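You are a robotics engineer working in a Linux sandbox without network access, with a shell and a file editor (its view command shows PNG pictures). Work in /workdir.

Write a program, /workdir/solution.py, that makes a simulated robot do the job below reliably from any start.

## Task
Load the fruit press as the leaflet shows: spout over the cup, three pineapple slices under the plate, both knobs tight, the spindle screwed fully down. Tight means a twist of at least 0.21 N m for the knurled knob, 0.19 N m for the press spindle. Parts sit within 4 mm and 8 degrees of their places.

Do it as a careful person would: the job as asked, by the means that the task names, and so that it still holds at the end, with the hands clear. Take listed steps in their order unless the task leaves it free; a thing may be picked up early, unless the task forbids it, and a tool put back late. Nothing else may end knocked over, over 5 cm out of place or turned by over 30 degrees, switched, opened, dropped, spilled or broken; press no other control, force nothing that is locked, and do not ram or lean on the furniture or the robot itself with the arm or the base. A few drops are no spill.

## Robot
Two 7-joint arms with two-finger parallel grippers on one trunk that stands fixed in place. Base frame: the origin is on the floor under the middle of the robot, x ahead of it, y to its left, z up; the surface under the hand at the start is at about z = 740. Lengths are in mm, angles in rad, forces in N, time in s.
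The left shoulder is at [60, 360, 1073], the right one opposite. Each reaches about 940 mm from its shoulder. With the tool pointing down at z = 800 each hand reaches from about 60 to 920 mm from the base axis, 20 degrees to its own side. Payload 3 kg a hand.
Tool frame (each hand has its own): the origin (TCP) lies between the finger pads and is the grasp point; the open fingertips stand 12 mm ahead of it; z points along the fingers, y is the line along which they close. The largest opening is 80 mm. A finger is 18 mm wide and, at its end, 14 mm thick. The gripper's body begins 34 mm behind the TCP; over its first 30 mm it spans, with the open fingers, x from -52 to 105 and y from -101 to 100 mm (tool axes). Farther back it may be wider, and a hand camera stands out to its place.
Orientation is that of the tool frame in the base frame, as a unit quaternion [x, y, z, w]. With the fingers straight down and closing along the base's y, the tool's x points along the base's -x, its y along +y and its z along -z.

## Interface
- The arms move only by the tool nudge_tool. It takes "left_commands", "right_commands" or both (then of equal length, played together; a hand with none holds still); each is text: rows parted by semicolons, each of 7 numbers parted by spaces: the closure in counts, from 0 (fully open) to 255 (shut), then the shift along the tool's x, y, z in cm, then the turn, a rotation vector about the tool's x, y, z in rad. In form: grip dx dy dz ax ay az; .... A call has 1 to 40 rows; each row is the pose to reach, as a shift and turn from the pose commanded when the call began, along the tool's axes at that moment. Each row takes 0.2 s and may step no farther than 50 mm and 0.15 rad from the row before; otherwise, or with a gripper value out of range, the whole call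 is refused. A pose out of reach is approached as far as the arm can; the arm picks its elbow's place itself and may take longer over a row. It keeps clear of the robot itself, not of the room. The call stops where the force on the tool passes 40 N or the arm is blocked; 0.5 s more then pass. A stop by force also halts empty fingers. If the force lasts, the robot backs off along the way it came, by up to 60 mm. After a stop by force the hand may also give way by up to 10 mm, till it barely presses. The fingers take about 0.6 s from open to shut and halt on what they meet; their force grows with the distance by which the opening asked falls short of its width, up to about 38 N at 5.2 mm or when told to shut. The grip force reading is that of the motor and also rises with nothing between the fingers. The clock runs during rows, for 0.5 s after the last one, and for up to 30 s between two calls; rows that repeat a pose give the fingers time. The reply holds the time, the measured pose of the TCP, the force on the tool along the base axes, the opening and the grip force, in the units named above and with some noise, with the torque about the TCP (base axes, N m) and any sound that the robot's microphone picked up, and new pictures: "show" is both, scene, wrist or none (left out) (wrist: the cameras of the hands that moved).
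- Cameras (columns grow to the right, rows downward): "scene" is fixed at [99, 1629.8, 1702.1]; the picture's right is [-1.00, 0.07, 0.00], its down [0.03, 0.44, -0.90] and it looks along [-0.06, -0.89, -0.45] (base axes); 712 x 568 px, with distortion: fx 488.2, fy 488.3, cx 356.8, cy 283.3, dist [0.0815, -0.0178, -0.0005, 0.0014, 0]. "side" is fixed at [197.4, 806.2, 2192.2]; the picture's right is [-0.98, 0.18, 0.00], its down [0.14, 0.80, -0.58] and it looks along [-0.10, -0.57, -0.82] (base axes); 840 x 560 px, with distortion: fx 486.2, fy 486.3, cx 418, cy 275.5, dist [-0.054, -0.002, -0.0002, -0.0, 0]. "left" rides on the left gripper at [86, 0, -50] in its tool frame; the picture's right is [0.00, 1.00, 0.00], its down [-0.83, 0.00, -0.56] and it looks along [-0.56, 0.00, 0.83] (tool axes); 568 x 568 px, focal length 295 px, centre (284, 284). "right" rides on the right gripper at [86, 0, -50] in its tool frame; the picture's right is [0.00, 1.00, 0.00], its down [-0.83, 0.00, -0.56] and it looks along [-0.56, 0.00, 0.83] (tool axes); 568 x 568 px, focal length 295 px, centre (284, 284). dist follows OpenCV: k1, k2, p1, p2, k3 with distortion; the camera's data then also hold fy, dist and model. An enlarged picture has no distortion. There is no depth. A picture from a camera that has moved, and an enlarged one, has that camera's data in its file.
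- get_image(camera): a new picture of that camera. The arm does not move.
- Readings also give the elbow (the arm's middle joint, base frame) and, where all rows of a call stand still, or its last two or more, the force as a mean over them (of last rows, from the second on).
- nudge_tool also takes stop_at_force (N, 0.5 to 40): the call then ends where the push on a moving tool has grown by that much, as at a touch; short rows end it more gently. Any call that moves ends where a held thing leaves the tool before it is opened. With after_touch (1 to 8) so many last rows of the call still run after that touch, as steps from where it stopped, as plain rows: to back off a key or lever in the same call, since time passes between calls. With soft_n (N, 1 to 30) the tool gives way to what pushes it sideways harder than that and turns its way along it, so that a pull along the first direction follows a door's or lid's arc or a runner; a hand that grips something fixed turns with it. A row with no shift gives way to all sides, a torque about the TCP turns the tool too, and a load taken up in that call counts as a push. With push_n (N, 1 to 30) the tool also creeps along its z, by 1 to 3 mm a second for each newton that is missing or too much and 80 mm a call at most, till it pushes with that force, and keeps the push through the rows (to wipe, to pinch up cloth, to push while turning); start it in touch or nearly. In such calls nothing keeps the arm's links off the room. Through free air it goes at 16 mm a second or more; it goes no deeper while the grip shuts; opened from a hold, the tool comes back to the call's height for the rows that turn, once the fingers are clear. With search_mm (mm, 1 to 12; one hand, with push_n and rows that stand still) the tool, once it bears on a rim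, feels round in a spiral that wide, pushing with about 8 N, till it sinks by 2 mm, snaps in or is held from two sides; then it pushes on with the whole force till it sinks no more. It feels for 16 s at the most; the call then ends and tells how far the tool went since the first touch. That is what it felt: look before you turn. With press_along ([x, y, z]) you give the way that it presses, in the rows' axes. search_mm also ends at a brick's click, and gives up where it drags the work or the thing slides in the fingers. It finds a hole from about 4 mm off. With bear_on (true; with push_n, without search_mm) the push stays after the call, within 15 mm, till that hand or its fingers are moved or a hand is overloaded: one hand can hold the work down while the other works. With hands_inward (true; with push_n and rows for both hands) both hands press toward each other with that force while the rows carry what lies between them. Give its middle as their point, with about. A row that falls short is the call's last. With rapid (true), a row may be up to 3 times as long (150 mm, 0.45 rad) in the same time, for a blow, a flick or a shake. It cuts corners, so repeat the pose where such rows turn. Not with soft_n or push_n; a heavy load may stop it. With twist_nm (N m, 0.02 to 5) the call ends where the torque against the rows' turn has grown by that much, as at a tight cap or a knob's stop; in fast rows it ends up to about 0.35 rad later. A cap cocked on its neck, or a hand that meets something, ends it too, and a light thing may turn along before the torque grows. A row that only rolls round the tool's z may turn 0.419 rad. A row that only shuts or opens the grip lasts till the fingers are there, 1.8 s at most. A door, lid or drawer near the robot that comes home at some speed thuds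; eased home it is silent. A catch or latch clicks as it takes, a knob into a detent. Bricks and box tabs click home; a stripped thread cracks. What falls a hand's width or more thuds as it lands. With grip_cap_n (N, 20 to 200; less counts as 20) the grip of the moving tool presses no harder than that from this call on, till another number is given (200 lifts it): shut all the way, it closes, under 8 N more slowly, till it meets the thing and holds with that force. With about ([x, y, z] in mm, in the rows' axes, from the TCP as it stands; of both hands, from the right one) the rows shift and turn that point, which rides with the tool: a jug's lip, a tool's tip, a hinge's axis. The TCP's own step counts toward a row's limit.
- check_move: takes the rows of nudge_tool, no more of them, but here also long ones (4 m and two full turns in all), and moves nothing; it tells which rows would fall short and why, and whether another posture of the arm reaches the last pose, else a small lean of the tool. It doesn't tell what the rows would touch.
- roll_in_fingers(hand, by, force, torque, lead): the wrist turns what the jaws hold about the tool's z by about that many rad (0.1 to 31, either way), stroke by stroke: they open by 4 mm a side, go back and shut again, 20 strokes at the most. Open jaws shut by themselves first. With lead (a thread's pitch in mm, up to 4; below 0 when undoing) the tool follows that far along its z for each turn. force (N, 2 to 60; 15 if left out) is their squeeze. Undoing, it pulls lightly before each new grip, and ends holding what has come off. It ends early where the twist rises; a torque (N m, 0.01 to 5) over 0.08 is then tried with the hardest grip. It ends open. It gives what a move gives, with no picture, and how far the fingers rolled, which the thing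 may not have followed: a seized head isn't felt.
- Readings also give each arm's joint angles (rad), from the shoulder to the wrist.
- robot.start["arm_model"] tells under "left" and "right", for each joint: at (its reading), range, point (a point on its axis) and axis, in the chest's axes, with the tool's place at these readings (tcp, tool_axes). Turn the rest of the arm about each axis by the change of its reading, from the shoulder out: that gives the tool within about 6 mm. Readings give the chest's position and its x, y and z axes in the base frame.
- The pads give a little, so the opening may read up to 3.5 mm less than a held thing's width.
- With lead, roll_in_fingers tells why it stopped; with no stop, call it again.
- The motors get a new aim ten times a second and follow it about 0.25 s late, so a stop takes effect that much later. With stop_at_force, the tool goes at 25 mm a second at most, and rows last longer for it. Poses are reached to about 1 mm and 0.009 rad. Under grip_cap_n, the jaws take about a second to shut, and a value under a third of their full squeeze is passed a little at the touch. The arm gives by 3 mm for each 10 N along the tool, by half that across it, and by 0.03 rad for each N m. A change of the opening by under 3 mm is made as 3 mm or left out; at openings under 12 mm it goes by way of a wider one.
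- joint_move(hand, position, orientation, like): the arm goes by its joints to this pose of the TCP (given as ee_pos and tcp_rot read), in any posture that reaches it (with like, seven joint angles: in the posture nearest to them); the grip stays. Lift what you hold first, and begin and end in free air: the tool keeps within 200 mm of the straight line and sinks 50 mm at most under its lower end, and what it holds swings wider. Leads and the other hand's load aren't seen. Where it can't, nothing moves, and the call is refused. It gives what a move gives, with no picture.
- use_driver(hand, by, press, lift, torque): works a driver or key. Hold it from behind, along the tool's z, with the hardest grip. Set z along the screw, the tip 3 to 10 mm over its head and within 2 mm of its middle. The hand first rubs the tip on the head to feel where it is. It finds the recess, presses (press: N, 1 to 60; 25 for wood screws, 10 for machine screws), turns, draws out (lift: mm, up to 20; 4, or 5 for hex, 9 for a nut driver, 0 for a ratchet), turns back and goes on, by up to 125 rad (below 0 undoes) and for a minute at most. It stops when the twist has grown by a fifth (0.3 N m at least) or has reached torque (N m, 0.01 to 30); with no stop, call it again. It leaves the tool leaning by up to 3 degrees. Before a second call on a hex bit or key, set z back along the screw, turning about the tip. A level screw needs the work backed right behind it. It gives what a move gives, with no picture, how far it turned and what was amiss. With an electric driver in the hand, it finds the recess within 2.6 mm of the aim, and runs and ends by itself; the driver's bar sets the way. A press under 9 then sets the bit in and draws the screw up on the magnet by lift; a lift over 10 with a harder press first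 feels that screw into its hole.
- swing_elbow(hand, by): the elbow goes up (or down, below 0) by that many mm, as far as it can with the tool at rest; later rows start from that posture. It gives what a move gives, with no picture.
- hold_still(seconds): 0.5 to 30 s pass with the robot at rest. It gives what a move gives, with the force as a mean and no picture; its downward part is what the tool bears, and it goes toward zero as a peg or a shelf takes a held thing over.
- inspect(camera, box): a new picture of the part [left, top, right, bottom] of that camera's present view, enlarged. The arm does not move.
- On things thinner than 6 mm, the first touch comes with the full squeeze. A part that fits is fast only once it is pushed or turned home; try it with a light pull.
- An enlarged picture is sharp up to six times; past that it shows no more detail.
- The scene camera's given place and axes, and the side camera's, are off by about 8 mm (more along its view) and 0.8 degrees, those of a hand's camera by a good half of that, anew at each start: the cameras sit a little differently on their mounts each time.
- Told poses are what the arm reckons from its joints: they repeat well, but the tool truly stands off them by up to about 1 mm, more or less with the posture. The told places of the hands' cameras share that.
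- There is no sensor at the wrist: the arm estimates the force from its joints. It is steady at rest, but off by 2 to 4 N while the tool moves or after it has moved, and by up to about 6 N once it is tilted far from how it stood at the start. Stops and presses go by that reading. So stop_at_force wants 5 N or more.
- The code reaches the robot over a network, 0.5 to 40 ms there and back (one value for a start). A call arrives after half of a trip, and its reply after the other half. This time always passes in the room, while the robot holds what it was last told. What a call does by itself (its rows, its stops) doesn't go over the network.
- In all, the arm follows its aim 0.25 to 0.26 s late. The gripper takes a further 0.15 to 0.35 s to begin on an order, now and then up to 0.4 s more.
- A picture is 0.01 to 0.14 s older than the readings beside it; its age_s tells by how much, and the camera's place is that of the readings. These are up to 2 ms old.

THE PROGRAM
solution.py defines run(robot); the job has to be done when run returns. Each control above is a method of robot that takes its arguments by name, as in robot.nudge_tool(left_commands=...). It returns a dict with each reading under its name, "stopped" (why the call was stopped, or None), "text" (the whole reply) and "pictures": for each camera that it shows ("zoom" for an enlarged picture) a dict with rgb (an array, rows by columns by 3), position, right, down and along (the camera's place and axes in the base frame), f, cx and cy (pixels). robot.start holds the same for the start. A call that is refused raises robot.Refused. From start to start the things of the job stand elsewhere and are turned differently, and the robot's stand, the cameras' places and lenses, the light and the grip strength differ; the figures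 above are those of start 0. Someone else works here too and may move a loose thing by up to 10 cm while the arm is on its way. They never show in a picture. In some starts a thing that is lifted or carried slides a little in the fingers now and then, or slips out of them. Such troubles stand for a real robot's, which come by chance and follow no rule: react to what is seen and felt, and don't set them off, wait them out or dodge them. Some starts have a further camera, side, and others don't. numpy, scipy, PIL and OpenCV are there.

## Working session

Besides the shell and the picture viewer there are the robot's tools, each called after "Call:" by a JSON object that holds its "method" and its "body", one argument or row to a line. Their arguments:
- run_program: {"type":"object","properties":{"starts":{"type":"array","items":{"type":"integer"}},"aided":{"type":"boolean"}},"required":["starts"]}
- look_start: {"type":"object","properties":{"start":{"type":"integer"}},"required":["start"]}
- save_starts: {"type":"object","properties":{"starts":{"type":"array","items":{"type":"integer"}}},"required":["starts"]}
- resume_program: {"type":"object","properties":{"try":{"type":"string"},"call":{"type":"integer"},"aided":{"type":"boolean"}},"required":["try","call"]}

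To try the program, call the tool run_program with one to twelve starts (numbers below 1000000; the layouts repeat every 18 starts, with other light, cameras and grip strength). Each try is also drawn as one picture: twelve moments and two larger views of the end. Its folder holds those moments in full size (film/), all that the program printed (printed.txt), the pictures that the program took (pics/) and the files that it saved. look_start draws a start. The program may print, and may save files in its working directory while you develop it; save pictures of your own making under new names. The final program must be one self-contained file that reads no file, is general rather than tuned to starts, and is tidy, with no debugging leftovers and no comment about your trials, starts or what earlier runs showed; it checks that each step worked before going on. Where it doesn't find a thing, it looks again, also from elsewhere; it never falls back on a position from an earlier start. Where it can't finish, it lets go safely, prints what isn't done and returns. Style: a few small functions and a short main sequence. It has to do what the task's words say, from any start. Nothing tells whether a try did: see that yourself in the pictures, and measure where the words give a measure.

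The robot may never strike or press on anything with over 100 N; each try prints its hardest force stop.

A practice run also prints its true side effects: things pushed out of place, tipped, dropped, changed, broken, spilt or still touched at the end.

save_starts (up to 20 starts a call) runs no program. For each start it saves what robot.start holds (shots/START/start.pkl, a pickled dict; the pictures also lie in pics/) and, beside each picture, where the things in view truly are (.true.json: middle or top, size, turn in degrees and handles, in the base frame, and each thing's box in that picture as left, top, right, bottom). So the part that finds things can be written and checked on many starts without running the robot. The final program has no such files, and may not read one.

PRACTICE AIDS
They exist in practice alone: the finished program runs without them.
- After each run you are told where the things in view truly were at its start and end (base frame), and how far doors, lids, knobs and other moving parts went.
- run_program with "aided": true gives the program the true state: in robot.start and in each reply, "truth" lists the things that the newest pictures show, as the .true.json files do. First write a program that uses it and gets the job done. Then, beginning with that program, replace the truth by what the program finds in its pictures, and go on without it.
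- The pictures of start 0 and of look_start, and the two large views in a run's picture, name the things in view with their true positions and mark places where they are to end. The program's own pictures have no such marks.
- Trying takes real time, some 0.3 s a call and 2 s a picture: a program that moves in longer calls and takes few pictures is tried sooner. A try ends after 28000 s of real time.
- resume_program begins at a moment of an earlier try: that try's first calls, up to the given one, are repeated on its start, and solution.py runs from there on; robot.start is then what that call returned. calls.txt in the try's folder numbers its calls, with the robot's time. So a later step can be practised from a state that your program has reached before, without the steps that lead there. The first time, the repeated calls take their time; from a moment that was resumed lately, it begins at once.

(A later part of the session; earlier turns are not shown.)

Call:
{"method": "run_program", "body": {
  "starts": [132,133,134,135,136,137,138,142]
}}

```text
start 132: the program ran to its end; ended at 1627 s after 704 calls; force stops 0; side effects: none; picture: runs/043_start132/film.png
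truly, at the start (base frame, mm): fruit press frame middle [717.0, -3.0, 829.0], turned 174.0 degrees; juice cup middle [703.0, 332.0, 764.0], turned -157.0 degrees; spouted juice pan middle [756.0, 204.0, 755.0], turned -91.0 degrees; perforated sleeve middle [770.0, 435.0, 775.0], turned 59.0 degrees; pineapple slice middle [546.0, 274.0, 748.0], turned -171.0 degrees; pineapple slice middle [545.0, 397.0, 748.0], turned -158.0 degrees; pineapple slice middle [633.0, 171.0, 752.0], turned 143.0 degrees; press plate middle [609.0, -287.0, 761.0], turned 87.0 degrees; press crossbar middle [700.0, -255.0, 770.0], turned -90.0 degrees; knurled knob middle [784.0, -327.0, 759.0], turned -142.0 degrees; knurled knob middle [675.0, -385.0, 751.0], turned 49.0 degrees; press spindle middle [807.0, -220.0, 762.0], turned -81.0 degrees; press parts board middle [700.0, -255.0, 765.0], turned -90.0 degrees; red press tray middle [720.0, 263.0, 745.0], turned -91.0 degrees
truly, at the end (base frame, mm): fruit press frame middle [717.0, -3.0, 829.0], turned 174.0 degrees; juice cup middle [724.0, 59.0, 772.0], turned 158.0 degrees; spouted juice pan middle [716.0, -19.0, 807.0], turned 174.0 degrees; perforated sleeve middle [715.0, -32.0, 835.0], turned 48.0 degrees; pineapple slice middle [715.0, -34.0, 829.0], turned -170.0 degrees; pineapple slice middle [715.0, -33.0, 846.0], turned -165.0 degrees; pineapple slice middle [715.0, -32.0, 812.0], turned 149.0 degrees; press plate middle [716.0, -32.0, 866.0], turned 70.0 degrees; press crossbar middle [714.0, -33.0, 902.0], turned 174.0 degrees; knurled knob middle [782.0, -39.0, 915.0], turned -163.0 degrees; knurled knob middle [646.0, -26.0, 915.0], turned 60.0 degrees; press spindle middle [714.0, -33.0, 924.0], turned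 -120.0 degrees
pan: stopped in row 6 (left hand): the held thing left the tool; the commanded pose is now the measured one; trying again
slice: the fingers missed it; trying again

start 133: the program ran to its end; ended at 1374 s after 605 calls; force stops 0; side effects: none; picture: runs/043_start133/film.png
truly, at the start (base frame, mm): fruit press frame middle [632.0, -151.0, 829.0], turned 90.0 degrees; juice cup middle [682.0, 189.0, 764.0], turned -89.0 degrees; spouted juice pan middle [707.0, 41.0, 755.0], turned -89.0 degrees; perforated sleeve middle [743.0, 150.0, 779.0], turned -89.0 degrees; pineapple slice middle [439.0, 136.0, 748.0], turned 165.0 degrees; pineapple slice middle [596.0, 98.0, 752.0], turned -39.0 degrees; pineapple slice middle [597.0, 12.0, 752.0], turned 11.0 degrees; press plate middle [573.0, -398.0, 761.0], turned 131.0 degrees; press crossbar middle [664.0, -403.0, 770.0], turned -93.0 degrees; knurled knob middle [755.0, -333.0, 759.0], turned -55.0 degrees; knurled knob middle [568.0, -541.0, 749.0], turned -28.0 degrees; press spindle middle [795.0, -454.0, 762.0], turned 24.0 degrees; red press tray middle [668.0, 99.0, 745.0], turned -89.0 degrees; press parts board middle [664.0, -403.0, 765.0], turned -93.0 degrees
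truly, at the end (base frame, mm): fruit press frame middle [632.0, -150.0, 829.0], turned 90.0 degrees; juice cup middle [695.0, -151.0, 772.0], turned 55.0 degrees; spouted juice pan middle [617.0, -151.0, 807.0], turned 90.0 degrees; perforated sleeve middle [603.0, -152.0, 835.0], turned -108.0 degrees; pineapple slice middle [601.0, -152.0, 846.0], turned 133.0 degrees; pineapple slice middle [602.0, -151.0, 829.0], turned -55.0 degrees; pineapple slice middle [603.0, -152.0, 812.0], turned 10.0 degrees; press plate middle [603.0, -152.0, 866.0], turned -180.0 degrees; press crossbar middle [602.0, -151.0, 902.0], turned 90.0 degrees; knurled knob middle [602.0, -218.0, 915.0], turned -63.0 degrees; knurled knob middle [602.0, -82.0, 915.0], turned -32.0 degrees; press spindle middle [602.0, -151.0, 924.0], turned 91.0 degrees; press parts board middle [664.0, -403.0, 765.0], turned -93.0 degrees
spindle: it is stuck; trying again

start 134: the program ran to its end; ended at 1504 s after 617 calls; force stops 0; side effects: none; picture: runs/043_start134/film.png
truly, at the start (base frame, mm): fruit press frame middle [600.0, -50.0, 829.0], turned -90.0 degrees; juice cup middle [681.0, 295.0, 764.0], turned -43.0 degrees; spouted juice pan middle [647.0, 157.0, 755.0], turned -90.0 degrees; perforated sleeve middle [672.0, 384.0, 775.0], turned -87.0 degrees; pineapple slice middle [557.0, 292.0, 752.0], turned -157.0 degrees; pineapple slice middle [366.0, 317.0, 748.0], turned -103.0 degrees; pineapple slice middle [538.0, 129.0, 752.0], turned 10.0 degrees; press plate middle [532.0, -451.0, 757.0], turned -123.0 degrees; press crossbar middle [596.0, -309.0, 770.0], turned -92.0 degrees; knurled knob middle [720.0, -191.0, 751.0], turned -62.0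 degrees; knurled knob middle [433.0, -400.0, 749.0], turned 178.0 degrees; press spindle middle [544.0, -205.0, 765.0], turned 88.0 degrees; press parts board middle [596.0, -309.0, 765.0], turned -92.0 degrees; red press tray middle [610.0, 215.0, 745.0], turned -90.0 degrees; fruit press leaflet middle [871.0, -66.0, 873.0], turned -91.0 degrees
truly, at the end (base frame, mm): fruit press frame middle [600.0, -50.0, 829.0], turned -90.0 degrees; juice cup middle [538.0, -50.0, 772.0], turned -30.0 degrees; spouted juice pan middle [616.0, -50.0, 807.0], turned -90.0 degrees; perforated sleeve middle [630.0, -49.0, 835.0], turned -119.0 degrees; pineapple slice middle [631.0, -49.0, 829.0], turned -163.0 degrees; pineapple slice middle [630.0, -49.0, 846.0], turned -113.0 degrees; pineapple slice middle [630.0, -49.0, 812.0], turned -10.0 degrees; press plate middle [630.0, -49.0, 866.0], turned -75.0 degrees; press crossbar middle [630.0, -50.0, 902.0], turned -90.0 degrees; knurled knob middle [630.0, 18.0, 915.0], turned -7.0 degrees; knurled knob middle [630.0, -118.0, 915.0], turned -159.0 degrees; press spindle middle [630.0, -50.0, 924.0], turned 97.0 degrees; press parts board middle [596.0, -309.0, 765.0], turned -92.0 degrees

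start 135: the program ran to its end; ended at 1471 s after 582 calls; force stops 0; side effects: none; picture: runs/043_start135/film.png
truly, at the start (base frame, mm): fruit press frame middle [604.0, -150.0, 829.0], turned -90.0 degrees; juice cup middle [673.0, 269.0, 760.0], turned -114.0 degrees; spouted juice pan middle [647.0, 57.0, 755.0], turned -90.0 degrees; perforated sleeve middle [685.0, 165.0, 779.0], turned -90.0 degrees; pineapple slice middle [555.0, 195.0, 752.0], turned 100.0 degrees; pineapple slice middle [577.0, 285.0, 748.0], turned 169.0 degrees; pineapple slice middle [528.0, 60.0, 752.0], turned -16.0 degrees; press plate middle [434.0, -446.0, 751.0], turned -147.0 degrees; press crossbar middle [618.0, -404.0, 770.0], turned -84.0 degrees; knurled knob middle [524.0, -373.0, 759.0], turned 154.0 degrees; knurled knob middle [563.0, -525.0, 759.0], turned -128.0 degrees; press spindle middle [671.0, -351.0, 767.0], turned -131.0 degrees; red press tray middle [610.0, 115.0, 745.0], turned -90.0 degrees; press parts board middle [618.0, -404.0, 765.0], turned -84.0 degrees
truly, at the end (base frame, mm): fruit press frame middle [604.0, -150.0, 829.0], turned -90.0 degrees; juice cup middle [541.0, -150.0, 772.0], turned -84.0 degrees; spouted juice pan middle [620.0, -150.0, 807.0], turned -90.0 degrees; perforated sleeve middle [635.0, -150.0, 835.0], turned -91.0 degrees; pineapple slice middle [634.0, -150.0, 829.0], turned 93.0 degrees; pineapple slice middle [635.0, -150.0, 846.0], turned 167.0 degrees; pineapple slice middle [635.0, -151.0, 812.0], turned -42.0 degrees; press plate middle [636.0, -151.0, 866.0], turned -112.0 degrees; press crossbar middle [635.0, -150.0, 902.0], turned -90.0 degrees; knurled knob middle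 [634.0, -82.0, 915.0], turned 172.0 degrees; knurled knob middle [634.0, -218.0, 915.0], turned -119.0 degrees; press spindle middle [635.0, -150.0, 924.0], turned -113.0 degrees; press parts board middle [618.0, -404.0, 765.0], turned -84.0 degrees

start 136: the program ran to its end; ended at 1421 s after 598 calls; force stops 0; side effects: none; picture: runs/043_start136/film.png
truly, at the start (base frame, mm): fruit press frame middle [667.0, -109.0, 829.0], turned -83.0 degrees; juice cup middle [677.0, 331.0, 760.0], turned -55.0 degrees; spouted juice pan middle [700.0, 105.0, 755.0], turned -90.0 degrees; perforated sleeve middle [738.0, 212.0, 779.0], turned -90.0 degrees; pineapple slice middle [584.0, 168.0, 752.0], turned 5.0 degrees; pineapple slice middle [478.0, 153.0, 748.0], turned -93.0 degrees; pineapple slice middle [591.0, 77.0, 752.0], turned 10.0 degrees; press plate middle [502.0, -347.0, 751.0], turned -4.0 degrees; press crossbar middle [650.0, -355.0, 770.0], turned -90.0 degrees; knurled knob middle [754.0, -260.0, 759.0], turned -163.0 degrees; knurled knob middle [578.0, -350.0, 759.0], turned 107.0 degrees; press spindle middle [809.0, -347.0, 757.0], turned 1.0 degrees; press parts board middle [650.0, -355.0, 765.0], turned -90.0 degrees; red press tray middle [663.0, 163.0, 745.0], turned -90.0 degrees; fruit press leaflet middle [922.0, -160.0, 873.0], turned -88.0 degrees
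truly, at the end (base frame, mm): fruit press frame middle [667.0, -109.0, 829.0], turned -84.0 degrees; juice cup middle [604.0, -115.0, 772.0], turned -31.0 degrees; spouted juice pan middle [682.0, -107.0, 807.0], turned -83.0 degrees; perforated sleeve middle [697.0, -106.0, 835.0], turned -99.0 degrees; pineapple slice middle [697.0, -105.0, 829.0], turned 12.0 degrees; pineapple slice middle [696.0, -104.0, 846.0], turned -120.0 degrees; pineapple slice middle [698.0, -104.0, 812.0], turned -10.0 degrees; press plate middle [698.0, -106.0, 866.0], turned 14.0 degrees; press crossbar middle [698.0, -105.0, 902.0], turned -84.0 degrees; knurled knob middle [689.0, -38.0, 915.0], turned -95.0 degrees; knurled knob middle [705.0, -173.0, 915.0], turned 106.0 degrees; press spindle middle [698.0, -105.0, 924.0], turned -12.0 degrees; press parts board middle [650.0, -355.0, 765.0], turned -90.0 degrees

start 137: the program ran to its end; ended at 1484 s after 640 calls; force stops 0; side effects: none; picture: runs/043_start137/film.png
truly, at the start (base frame, mm): fruit press frame middle [724.0, -106.0, 829.0], turned -89.0 degrees; juice cup middle [735.0, 244.0, 764.0], turned -85.0 degrees; spouted juice pan middle [771.0, 99.0, 755.0], turned -85.0 degrees; perforated sleeve middle [798.0, 210.0, 779.0], turned -85.0 degrees; pineapple slice middle [656.0, 212.0, 752.0], turned 125.0 degrees; pineapple slice middle [522.0, 188.0, 748.0], turned 126.0 degrees; pineapple slice middle [664.0, 61.0, 752.0], turned 15.0 degrees; press plate middle [607.0, -352.0, 761.0], turned 175.0 degrees; press crossbar middle [700.0, -355.0, 770.0], turned -90.0 degrees; knurled knob middle [786.0, -249.0, 759.0], turned -118.0 degrees; knurled knob middle [588.0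, -502.0, 749.0], turned 60.0 degrees; press spindle middle [763.0, -464.0, 762.0], turned 113.0 degrees; red press tray middle [728.0, 153.0, 745.0], turned -85.0 degrees; press parts board middle [700.0, -355.0, 765.0], turned -90.0 degrees
truly, at the end (base frame, mm): fruit press frame middle [724.0, -106.0, 829.0], turned -89.0 degrees; juice cup middle [662.0, -107.0, 772.0], turned -62.0 degrees; spouted juice pan middle [739.0, -107.0, 807.0], turned -89.0 degrees; perforated sleeve middle [754.0, -106.0, 835.0], turned -138.0 degrees; pineapple slice middle [754.0, -107.0, 829.0], turned 154.0 degrees; pineapple slice middle [753.0, -105.0, 846.0], turned 97.0 degrees; pineapple slice middle [753.0, -107.0, 812.0], turned 3.0 degrees; press plate middle [754.0, -106.0, 866.0], turned -155.0 degrees; press crossbar middle [754.0, -106.0, 902.0], turned -89.0 degrees; knurled knob middle [752.0, -38.0, 915.0], turned -133.0 degrees; knurled knob middle [755.0, -174.0, 915.0], turned 53.0 degrees; press spindle middle [754.0, -106.0, 924.0], turned -144.0 degrees

start 138: the program ran to its end; ended at 1989 s after 854 calls; force stops 0; side effects: none; picture: runs/043_start138/film.png
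truly, at the start (base frame, mm): fruit press frame middle [587.0, -56.0, 829.0], turned 91.0 degrees; juice cup middle [588.0, 301.0, 764.0], turned -67.0 degrees; spouted juice pan middle [647.0, 157.0, 755.0], turned -90.0 degrees; perforated sleeve middle [685.0, 265.0, 779.0], turned -90.0 degrees; pineapple slice middle [427.0, 336.0, 748.0], turned -46.0 degrees; pineapple slice middle [372.0, 190.0, 748.0], turned -31.0 degrees; pineapple slice middle [522.0, 134.0, 752.0], turned 70.0 degrees; press plate middle [501.0, -323.0, 761.0], turned -43.0 degrees; press crossbar middle [600.0, -305.0, 770.0], turned -90.0 degrees; knurled knob middle [479.0, -195.0, 751.0], turned 38.0 degrees; knurled knob middle [455.0, -425.0, 749.0], turned -100.0 degrees; press spindle middle [661.0, -235.0, 767.0], turned 154.0 degrees; press parts board middle [600.0, -305.0, 765.0], turned -90.0 degrees; red press tray middle [610.0, 215.0, 745.0], turned -90.0 degrees; fruit press leaflet middle [867.0, -81.0, 873.0], turned -90.0 degrees
truly, at the end (base frame, mm): fruit press frame middle [565.0, -71.0, 829.0], turned 78.0 degrees; juice cup middle [626.0, -84.0, 772.0], turned -44.0 degrees; spouted juice pan middle [550.0, -69.0, 807.0], turned 78.0 degrees; perforated sleeve middle [534.0, -66.0, 835.0], turned -118.0 degrees; pineapple slice middle [531.0, -64.0, 846.0], turned -95.0 degrees; pineapple slice middle [533.0, -66.0, 829.0], turned -79.0 degrees; pineapple slice middle [534.0, -67.0, 812.0], turned 44.0 degrees; press plate middle [533.0, -67.0, 866.0], turned -42.0 degrees; press crossbar middle [536.0, -66.0, 902.0], turned 78.0 degrees; knurled knob middle [522.0, -132.0, 915.0], turned 84.0 degrees; knurled knob middle [550.0, 2.0, 915.0], turned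 -73.0 degrees; press spindle middle [536.0, -66.0, 924.0], turned -89.0 degrees; press parts board middle [600.0, -305.0, 765.0], turned -90.0 degrees
plate: stopped in row 5 (right hand): the held thing left the tool; the commanded pose is now the measured one; trying again
knob: it gave way in the fingers; trying again
knob: the press is not where it was; trying again

start 142: the program ran to its end; ended at 1415 s after 613 calls; force stops 0; side effects: none; picture: runs/043_start142/film.png
truly, at the start (base frame, mm): fruit press frame middle [723.0, -53.0, 829.0], turned -93.0 degrees; juice cup middle [766.0, 381.0, 760.0], turned 159.0 degrees; spouted juice pan middle [748.0, 157.0, 755.0], turned -90.0 degrees; perforated sleeve middle [745.0, 278.0, 779.0], turned 14.0 degrees; pineapple slice middle [465.0, 228.0, 748.0], turned 108.0 degrees; pineapple slice middle [548.0, 382.0, 748.0], turned 89.0 degrees; pineapple slice middle [638.0, 129.0, 752.0], turned 10.0 degrees; press plate middle [691.0, -445.0, 757.0], turned 174.0 degrees; press crossbar middle [700.0, -305.0, 770.0], turned -90.0 degrees; knurled knob middle [787.0, -243.0, 759.0], turned -177.0 degrees; knurled knob middle [566.0, -423.0, 749.0], turned -30.0 degrees; press spindle middle [780.0, -372.0, 767.0], turned -26.0 degrees; press parts board middle [700.0, -305.0, 765.0], turned -90.0 degrees; red press tray middle [710.0, 215.0, 745.0], turned -90.0 degrees; fruit press leaflet middle [948.0, -39.0, 873.0], turned -91.0 degrees
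truly, at the end (base frame, mm): fruit press frame middle [723.0, -53.0, 829.0], turned -93.0 degrees; juice cup middle [660.0, -50.0, 772.0], turned -180.0 degrees; spouted juice pan middle [737.0, -54.0, 807.0], turned -92.0 degrees; perforated sleeve middle [753.0, -54.0, 835.0], turned 7.0 degrees; pineapple slice middle [753.0, -58.0, 829.0], turned 71.0 degrees; pineapple slice middle [755.0, -56.0, 846.0], turned 80.0 degrees; pineapple slice middle [754.0, -55.0, 812.0], turned 21.0 degrees; press plate middle [753.0, -55.0, 866.0], turned -112.0 degrees; press crossbar middle [753.0, -55.0, 902.0], turned -93.0 degrees; knurled knob middle [756.0, 13.0, 915.0], turned -173.0 degrees; knurled knob middle [750.0, -123.0, 915.0], turned -43.0 degrees; press spindle middle [753.0, -55.0, 924.0], turned -113.0 degrees
```

```bash
cd /workdir; cmp solution.py dev/final_043.py && echo same; wc -l solution.py; ls runs | tail -20; ls runs/043_start138; cat runs/043_start138/printed.txt
```

```text
same
1488 solution.py
035_start127
035_start128
035_start129
035_start130
035_start131
036_start124
037_start124
038_start124
039_start124
040_start124
041_start124
042_start124
043_start132
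043_start133
043_start134
043_start135
043_start136
043_start137
043_start138
043_start142
calls.txt
film
film.png
pics
printed.txt
solution.py
plate: stopped in row 5 (right hand): the held thing left the tool; the commanded pose is now the measured one; trying again
knob: it gave way in the fingers; trying again
knob: the press is not where it was; trying again
```

```bash
cd /workdir; ls runs/043_start138/film runs/043_start138/pics | head -150; wc -l runs/043_start138/calls.txt; head -c 600 runs/043_start138/calls.txt
```

```text
runs/043_start138/film:
00_0s.png
01_46s.png
02_129s.png
03_186s.png
04_294s.png
05_413s.png
06_637s.png
07_875s.png
08_1102s.png
09_1316s.png
10_1682s.png
11_1989s.png

runs/043_start138/pics:
000_left.json
000_left.png
000_right.json
000_right.png
000_scene.json
000_scene.png
000_side.json
000_side.png
006_left.json
006_left.png
009_left.json
009_left.png
013_left.json
013_left.png
016_left.json
016_left.png
020_left.json
020_left.png
023_left.json
023_left.png
027_left.json
027_left.png
033_right.json
033_right.png
036_right.json
036_right.png
040_right.json
040_right.png
043_right.json
043_right.png
047_right.json
047_right.png
050_right.json
050_right.png
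054_right.json
054_right.png
059_left.json
059_left.png
063_left.json
063_left.png
066_left.json
066_left.png
070_left.json
070_left.png
091_left.json
091_left.png
093_left.json
093_left.png
100_left.json
100_left.png
104_left.json
104_left.png
107_left.json
107_left.png
119_right.json
119_right.png
123_right.json
123_right.png
129_left.json
129_left.png
132_left.json
132_left.png
136_left.json
136_left.png
139_left.json
139_left.png
145_left.json
145_left.png
150_left.json
150_left.png
152_left.json
152_left.png
163_right.json
163_right.png
166_right.json
166_right.png
172_left.json
172_left.png
175_left.json
175_left.png
180_left.json
180_left.png
182_left.json
182_left.png
188_left.json
188_left.png
192_left.json
192_left.png
194_left.json
194_left.png
204_right.json
204_right.png
208_right.json
208_right.png
213_left.json
213_left.png
216_left.json
216_left.png
221_left.json
221_left.png
223_left.json
223_left.png
228_left.json
228_left.png
233_left.json
233_left.png
235_left.json
235_left.png
245_right.json
245_right.png
248_right.json
248_right.png
251_right.json
251_right.png
254_right.json
254_right.png
258_right.json
258_right.png
260_right.json
260_right.png
266_right.json
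266_right.png
270_right.json
270_right.png
272_right.json
272_right.png
282_right.json
282_right.png
285_right.json
285_right.png
297_right.json
297_right.png
300_right.json
300_right.png
305_left.json
854 runs/043_start138/calls.txt
1 1.3 s nudge_tool
2 4.0 s nudge_tool
3 4.0 s check_move
4 6.5 s nudge_tool
5 6.5 s get_image
6 6.5 s check_move
7 10.1 s nudge_tool
8 10.1 s get_image
9 10.1 s check_move
10 15.2 s nudge_tool
11 15.3 s get_image
12 15.3 s check_move
13 18.4 s nudge_tool
14 18.4 s get_image
15 18.5 s check_move
16 21.6 s nudge_tool
17 21.6 s get_image
18 21.6 s check_move
19 25.8 s nudge_tool
20 25.8 s get_image
21 25.8 s check_move
22 30.9 s nudge_tool
23 30.9 s get_image
24 31.6 s nudge_tool
25 35.1 s nudge_tool
26 35.2 s check_move
27 36.9 s nudge_tool
28 36.9 s get_image
29 36.9 s check_move
30 40.5 s nudg
```

View /workdir/runs/043_start138/film.png

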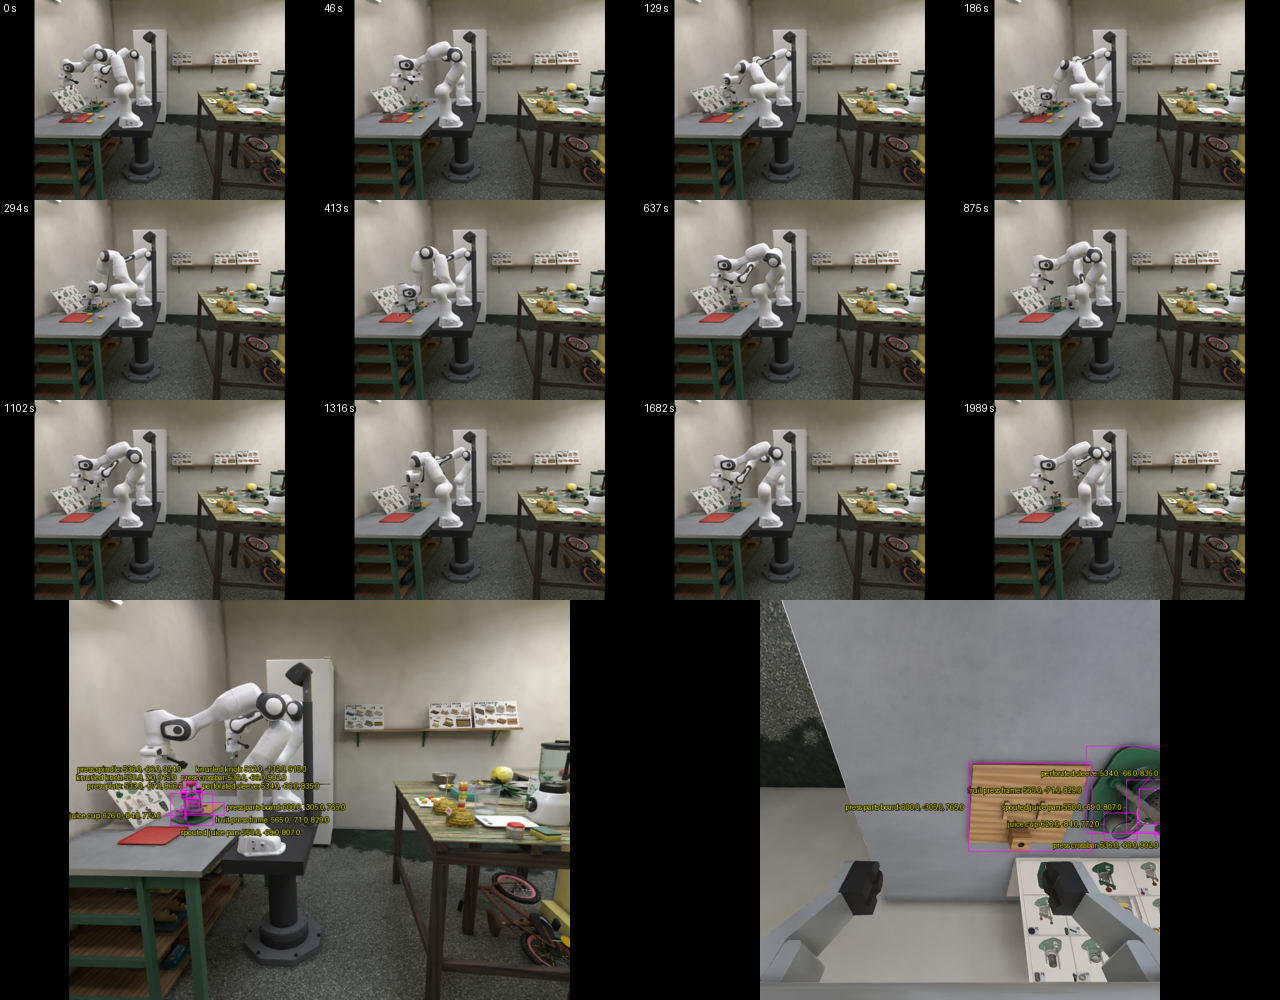

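```bash
cd /workdir; ls runs/043_start138/pics | grep png | tail -70 | tr '\n' ' '; echo; sed -n 380,854p runs/043_start138/calls.txt | awk '{print $4}' | uniq -c | awk '{printf "%s×%s ", $2,$1}'; echo; grep -n "roll_in\|hold_still" runs/043_start138/calls.txt | head -40
```

```text
593_right.png 596_right.png 600_right.png 603_right.png 606_right.png 610_right.png 612_right.png 618_right.png 622_right.png 624_right.png 633_left.png 636_left.png 640_right.png 642_right.png 660_right.png 663_right.png 667_left.png 670_left.png 674_right.png 676_right.png 688_left.png 691_left.png 696_right.png 699_right.png 702_right.png 705_right.png 709_right.png 711_right.png 716_right.png 720_right.png 722_right.png 732_right.png 735_right.png 739_left.png 741_left.png 758_right.png 761_right.png 764_right.png 767_right.png 771_left.png 773_left.png 786_right.png 789_right.png 792_right.png 795_right.png 799_left.png 801_left.png 815_right.png 818_right.png 821_right.png 824_right.png 827_right.png 830_right.png 835_right.png 837_right.png 842_right.png 846_right.png 854_left.png 857_left.png 862_right.png 864_right.png 869_right.png 873_right.png 875_right.png 887_right.png 891_right.png 895_right.png 897_right.png 911_right.png 914_right.png 
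get_image×1 nudge_tool×1 check_move×2 nudge_tool×1 get_image×1 nudge_tool×1 get_image×1 nudge_tool×4 get_image×1 nudge_tool×3 get_image×1 nudge_tool×1 get_image×1 nudge_tool×5 check_move×1 nudge_tool×2 get_image×1 check_move×1 nudge_tool×1 get_image×1 check_move×1 nudge_tool×1 get_image×1 check_move×1 nudge_tool×1 get_image×1 check_move×2 nudge_tool×1 get_image×1 nudge_tool×1 get_image×1 nudge_tool×4 get_image×1 nudge_tool×3 get_image×1 nudge_tool×1 get_image×1 nudge_tool×6 check_move×1 nudge_tool×1 get_image×1 check_move×1 nudge_tool×1 get_image×1 nudge_tool×1 check_move×1 nudge_tool×2 get_image×1 check_move×1 nudge_tool×1 get_image×1 check_move×1 nudge_tool×1 get_image×1 check_move×1 nudge_tool×1 get_image×1 check_move×2 nudge_tool×1 get_image×1 nudge_tool×1 get_image×1 nudge_tool×4 get_image×1 nudge_tool×3 get_image×1 nudge_tool×1 get_image×1 nudge_tool×5 get_image×1 hold_still×1 check_move×1 nudge_tool×1 get_image×1 nudge_tool×3 check_move×1 nudge_tool×2 get_image×1 nudge_tool×1 check_move×1 nudge_tool×1 get_image×1 check_move×1 nudge_tool×1 get_image×1 check_move×1 nudge_tool×1 get_image×1 check_move×1 nudge_tool×1 get_image×1 check_move×1 nudge_tool×1 get_image×1 check_move×2 nudge_tool×1 get_image×1 nudge_tool×1 get_image×1 nudge_tool×4 get_image×1 nudge_tool×3 get_image×1 nudge_tool×1 get_image×1 hold_still×1 check_move×1 nudge_tool×1 get_image×1 nudge_tool×3 check_move×1 nudge_tool×2 get_image×1 check_move×1 nudge_tool×1 get_image×1 check_move×1 nudge_tool×1 get_image×1 check_move×1 nudge_tool×1 get_image×1 check_move×1 nudge_tool×1 get_image×1 nudge_tool×1 check_move×1 nudge_tool×1 get_image×1 check_move×1 nudge_tool×1 get_image×1 check_move×1 nudge_tool×1 get_image×1 check_move×2 nudge_tool×1 get_image×1 nudge_tool×1 get_image×1 nudge_tool×4 get_image×1 nudge_tool×3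 get_image×1 nudge_tool×1 get_image×1 nudge_tool×6 check_move×1 nudge_tool×1 get_image×1 check_move×1 nudge_tool×1 get_image×1 nudge_tool×1 check_move×1 nudge_tool×1 get_image×1 nudge_tool×1 get_image×1 nudge_tool×4 roll_in_fingers×5 nudge_tool×1 check_move×1 nudge_tool×2 get_image×1 check_move×1 nudge_tool×1 get_image×1 nudge_tool×1 check_move×1 nudge_tool×1 get_image×1 check_move×1 nudge_tool×1 get_image×1 nudge_tool×1 check_move×1 nudge_tool×1 get_image×1 nudge_tool×1 get_image×1 nudge_tool×4 roll_in_fingers×2 nudge_tool×2 check_move×1 nudge_tool×1 get_image×1 check_move×1 nudge_tool×1 get_image×1 nudge_tool×1 check_move×1 nudge_tool×2 get_image×1 check_move×1 nudge_tool×1 get_image×1 check_move×1 nudge_tool×1 get_image×1 check_move×1 nudge_tool×1 get_image×1 check_move×2 nudge_tool×1 get_image×1 nudge_tool×1 get_image×1 nudge_tool×4 get_image×1 nudge_tool×3 get_image×1 nudge_tool×1 get_image×1 nudge_tool×5 check_move×1 nudge_tool×2 get_image×1 check_move×1 nudge_tool×1 get_image×1 nudge_tool×1 check_move×1 nudge_tool×1 get_image×1 nudge_tool×1 get_image×1 nudge_tool×4 roll_in_fingers×5 nudge_tool×2 joint_move×1 check_move×1 nudge_tool×1 get_image×1 check_move×1 nudge_tool×1 get_image×1 check_move×1 nudge_tool×1 get_image×1 check_move×1 nudge_tool×1 get_image×1 nudge_tool×1 check_move×1 nudge_tool×1 get_image×1 nudge_tool×1 get_image×1 nudge_tool×4 roll_in_fingers×3 nudge_tool×2 check_move×1 nudge_tool×1 get_image×1 check_move×1 nudge_tool×1 get_image×1 check_move×1 nudge_tool×1 get_image×1 check_move×1 nudge_tool×1 get_image×1 nudge_tool×1 check_move×1 nudge_tool×1 get_image×1 nudge_tool×1 get_image×1 nudge_tool×4 roll_in_fingers×3 nudge_tool×2 joint_move×1 check_move×1 nudge_tool×1 get_image×1 check_move×1 nudge_tool×1 get_image×1 check_move×1 nudge_tool×1 get_image×1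 check_move×1 nudge_tool×1 get_image×1 check_move×1 nudge_tool×1 get_image×1 check_move×1 nudge_tool×1 get_image×1 check_move×2 nudge_tool×1 get_image×1 nudge_tool×1 get_image×1 nudge_tool×4 get_image×1 nudge_tool×3 get_image×1 nudge_tool×4 check_move×1 nudge_tool×2 get_image×1 check_move×1 nudge_tool×1 get_image×1 nudge_tool×1 check_move×2 nudge_tool×1 get_image×1 nudge_tool×1 get_image×1 nudge_tool×4 get_image×1 nudge_tool×3 get_image×1 nudge_tool×1 get_image×1 nudge_tool×7 check_move×1 nudge_tool×2 get_image×1 nudge_tool×1 check_move×1 nudge_tool×1 get_image×1 nudge_tool×1 check_move×1 nudge_tool×1 get_image×1 nudge_tool×1 get_image×1 nudge_tool×4 roll_in_fingers×4 nudge_tool×1 check_move×1 nudge_tool×2 get_image×1 check_move×1 nudge_tool×1 get_image×1 nudge_tool×1 
326:326 480.3 s hold_still
483:483 712.5 s hold_still
527:527 801.7 s hold_still
599:599 985.6 s roll_in_fingers
600:600 1047.0 s roll_in_fingers
601:601 1082.8 s roll_in_fingers
602:602 1090.5 s roll_in_fingers
603:603 1100.3 s roll_in_fingers
629:629 1153.2 s roll_in_fingers
630:630 1164.9 s roll_in_fingers
692:692 1316.4 s roll_in_fingers
693:693 1377.8 s roll_in_fingers
694:694 1411.5 s roll_in_fingers
695:695 1419.3 s roll_in_fingers
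696:696 1437.7 s roll_in_fingers
722:722 1491.8 s roll_in_fingers
723:723 1499.5 s roll_in_fingers
724:724 1524.2 s roll_in_fingers
749:749 1587.0 s roll_in_fingers
750:750 1595.0 s roll_in_fingers
751:751 1614.4 s roll_in_fingers
842:842 1866.2 s roll_in_fingers
843:843 1928.3 s roll_in_fingers
844:844 1962.1 s roll_in_fingers
845:845 1974.3 s roll_in_fingers
```

```bash
cd /workdir; cat src/e_job.py 2>/dev/null | wc -l; ls src; grep -n "^def \|^class " src/e_job*
```

```text
736
a_head.py
b_shapes.py
c_vision.py
d_arm.py
e_job.py
f_dev.py
15:class Bench:
296:def holds(grip, leans):
302:def easiest(bench, thing, arms, options, goals):
336:def plan(bench, thing, goals, grips, leans):
347:def rough_grips(bench, thing):
370:def plan_aside(bench, thing):
398:def lies_flat(bench, thing):
404:def plan_seat(bench, thing, goal):
415:def take(bench, arm, thing, hold):
441:def pick(bench, arm, thing, hold):
449:def in_fingers(arm, view, pose, drops):
457:def check_hold(arm, view):
471:def let_go(arm):
477:def set_down(bench, arm, goal):
484:def seat_in(bench, views, thing, seat):
499:def put(bench, arm, seat):
525:def recover(bench):
541:def from_above(bench, point, width, headings=range(0, 360, 15)):
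550:def centre_slice(bench, thing, seat):
568:def topple(bench, thing, foot, radius):
590:def lay_flat(bench, thing, seat):
603:def seated(bench, thing, seat):
612:def attempts(bench, name, step):
633:def install(bench, thing, seat):
670:def screw(bench, thing, lead):
689:def fasten(bench, thing, seat, travel, lead):
704:def load_press(bench, todo):
724:def run(robot):
```

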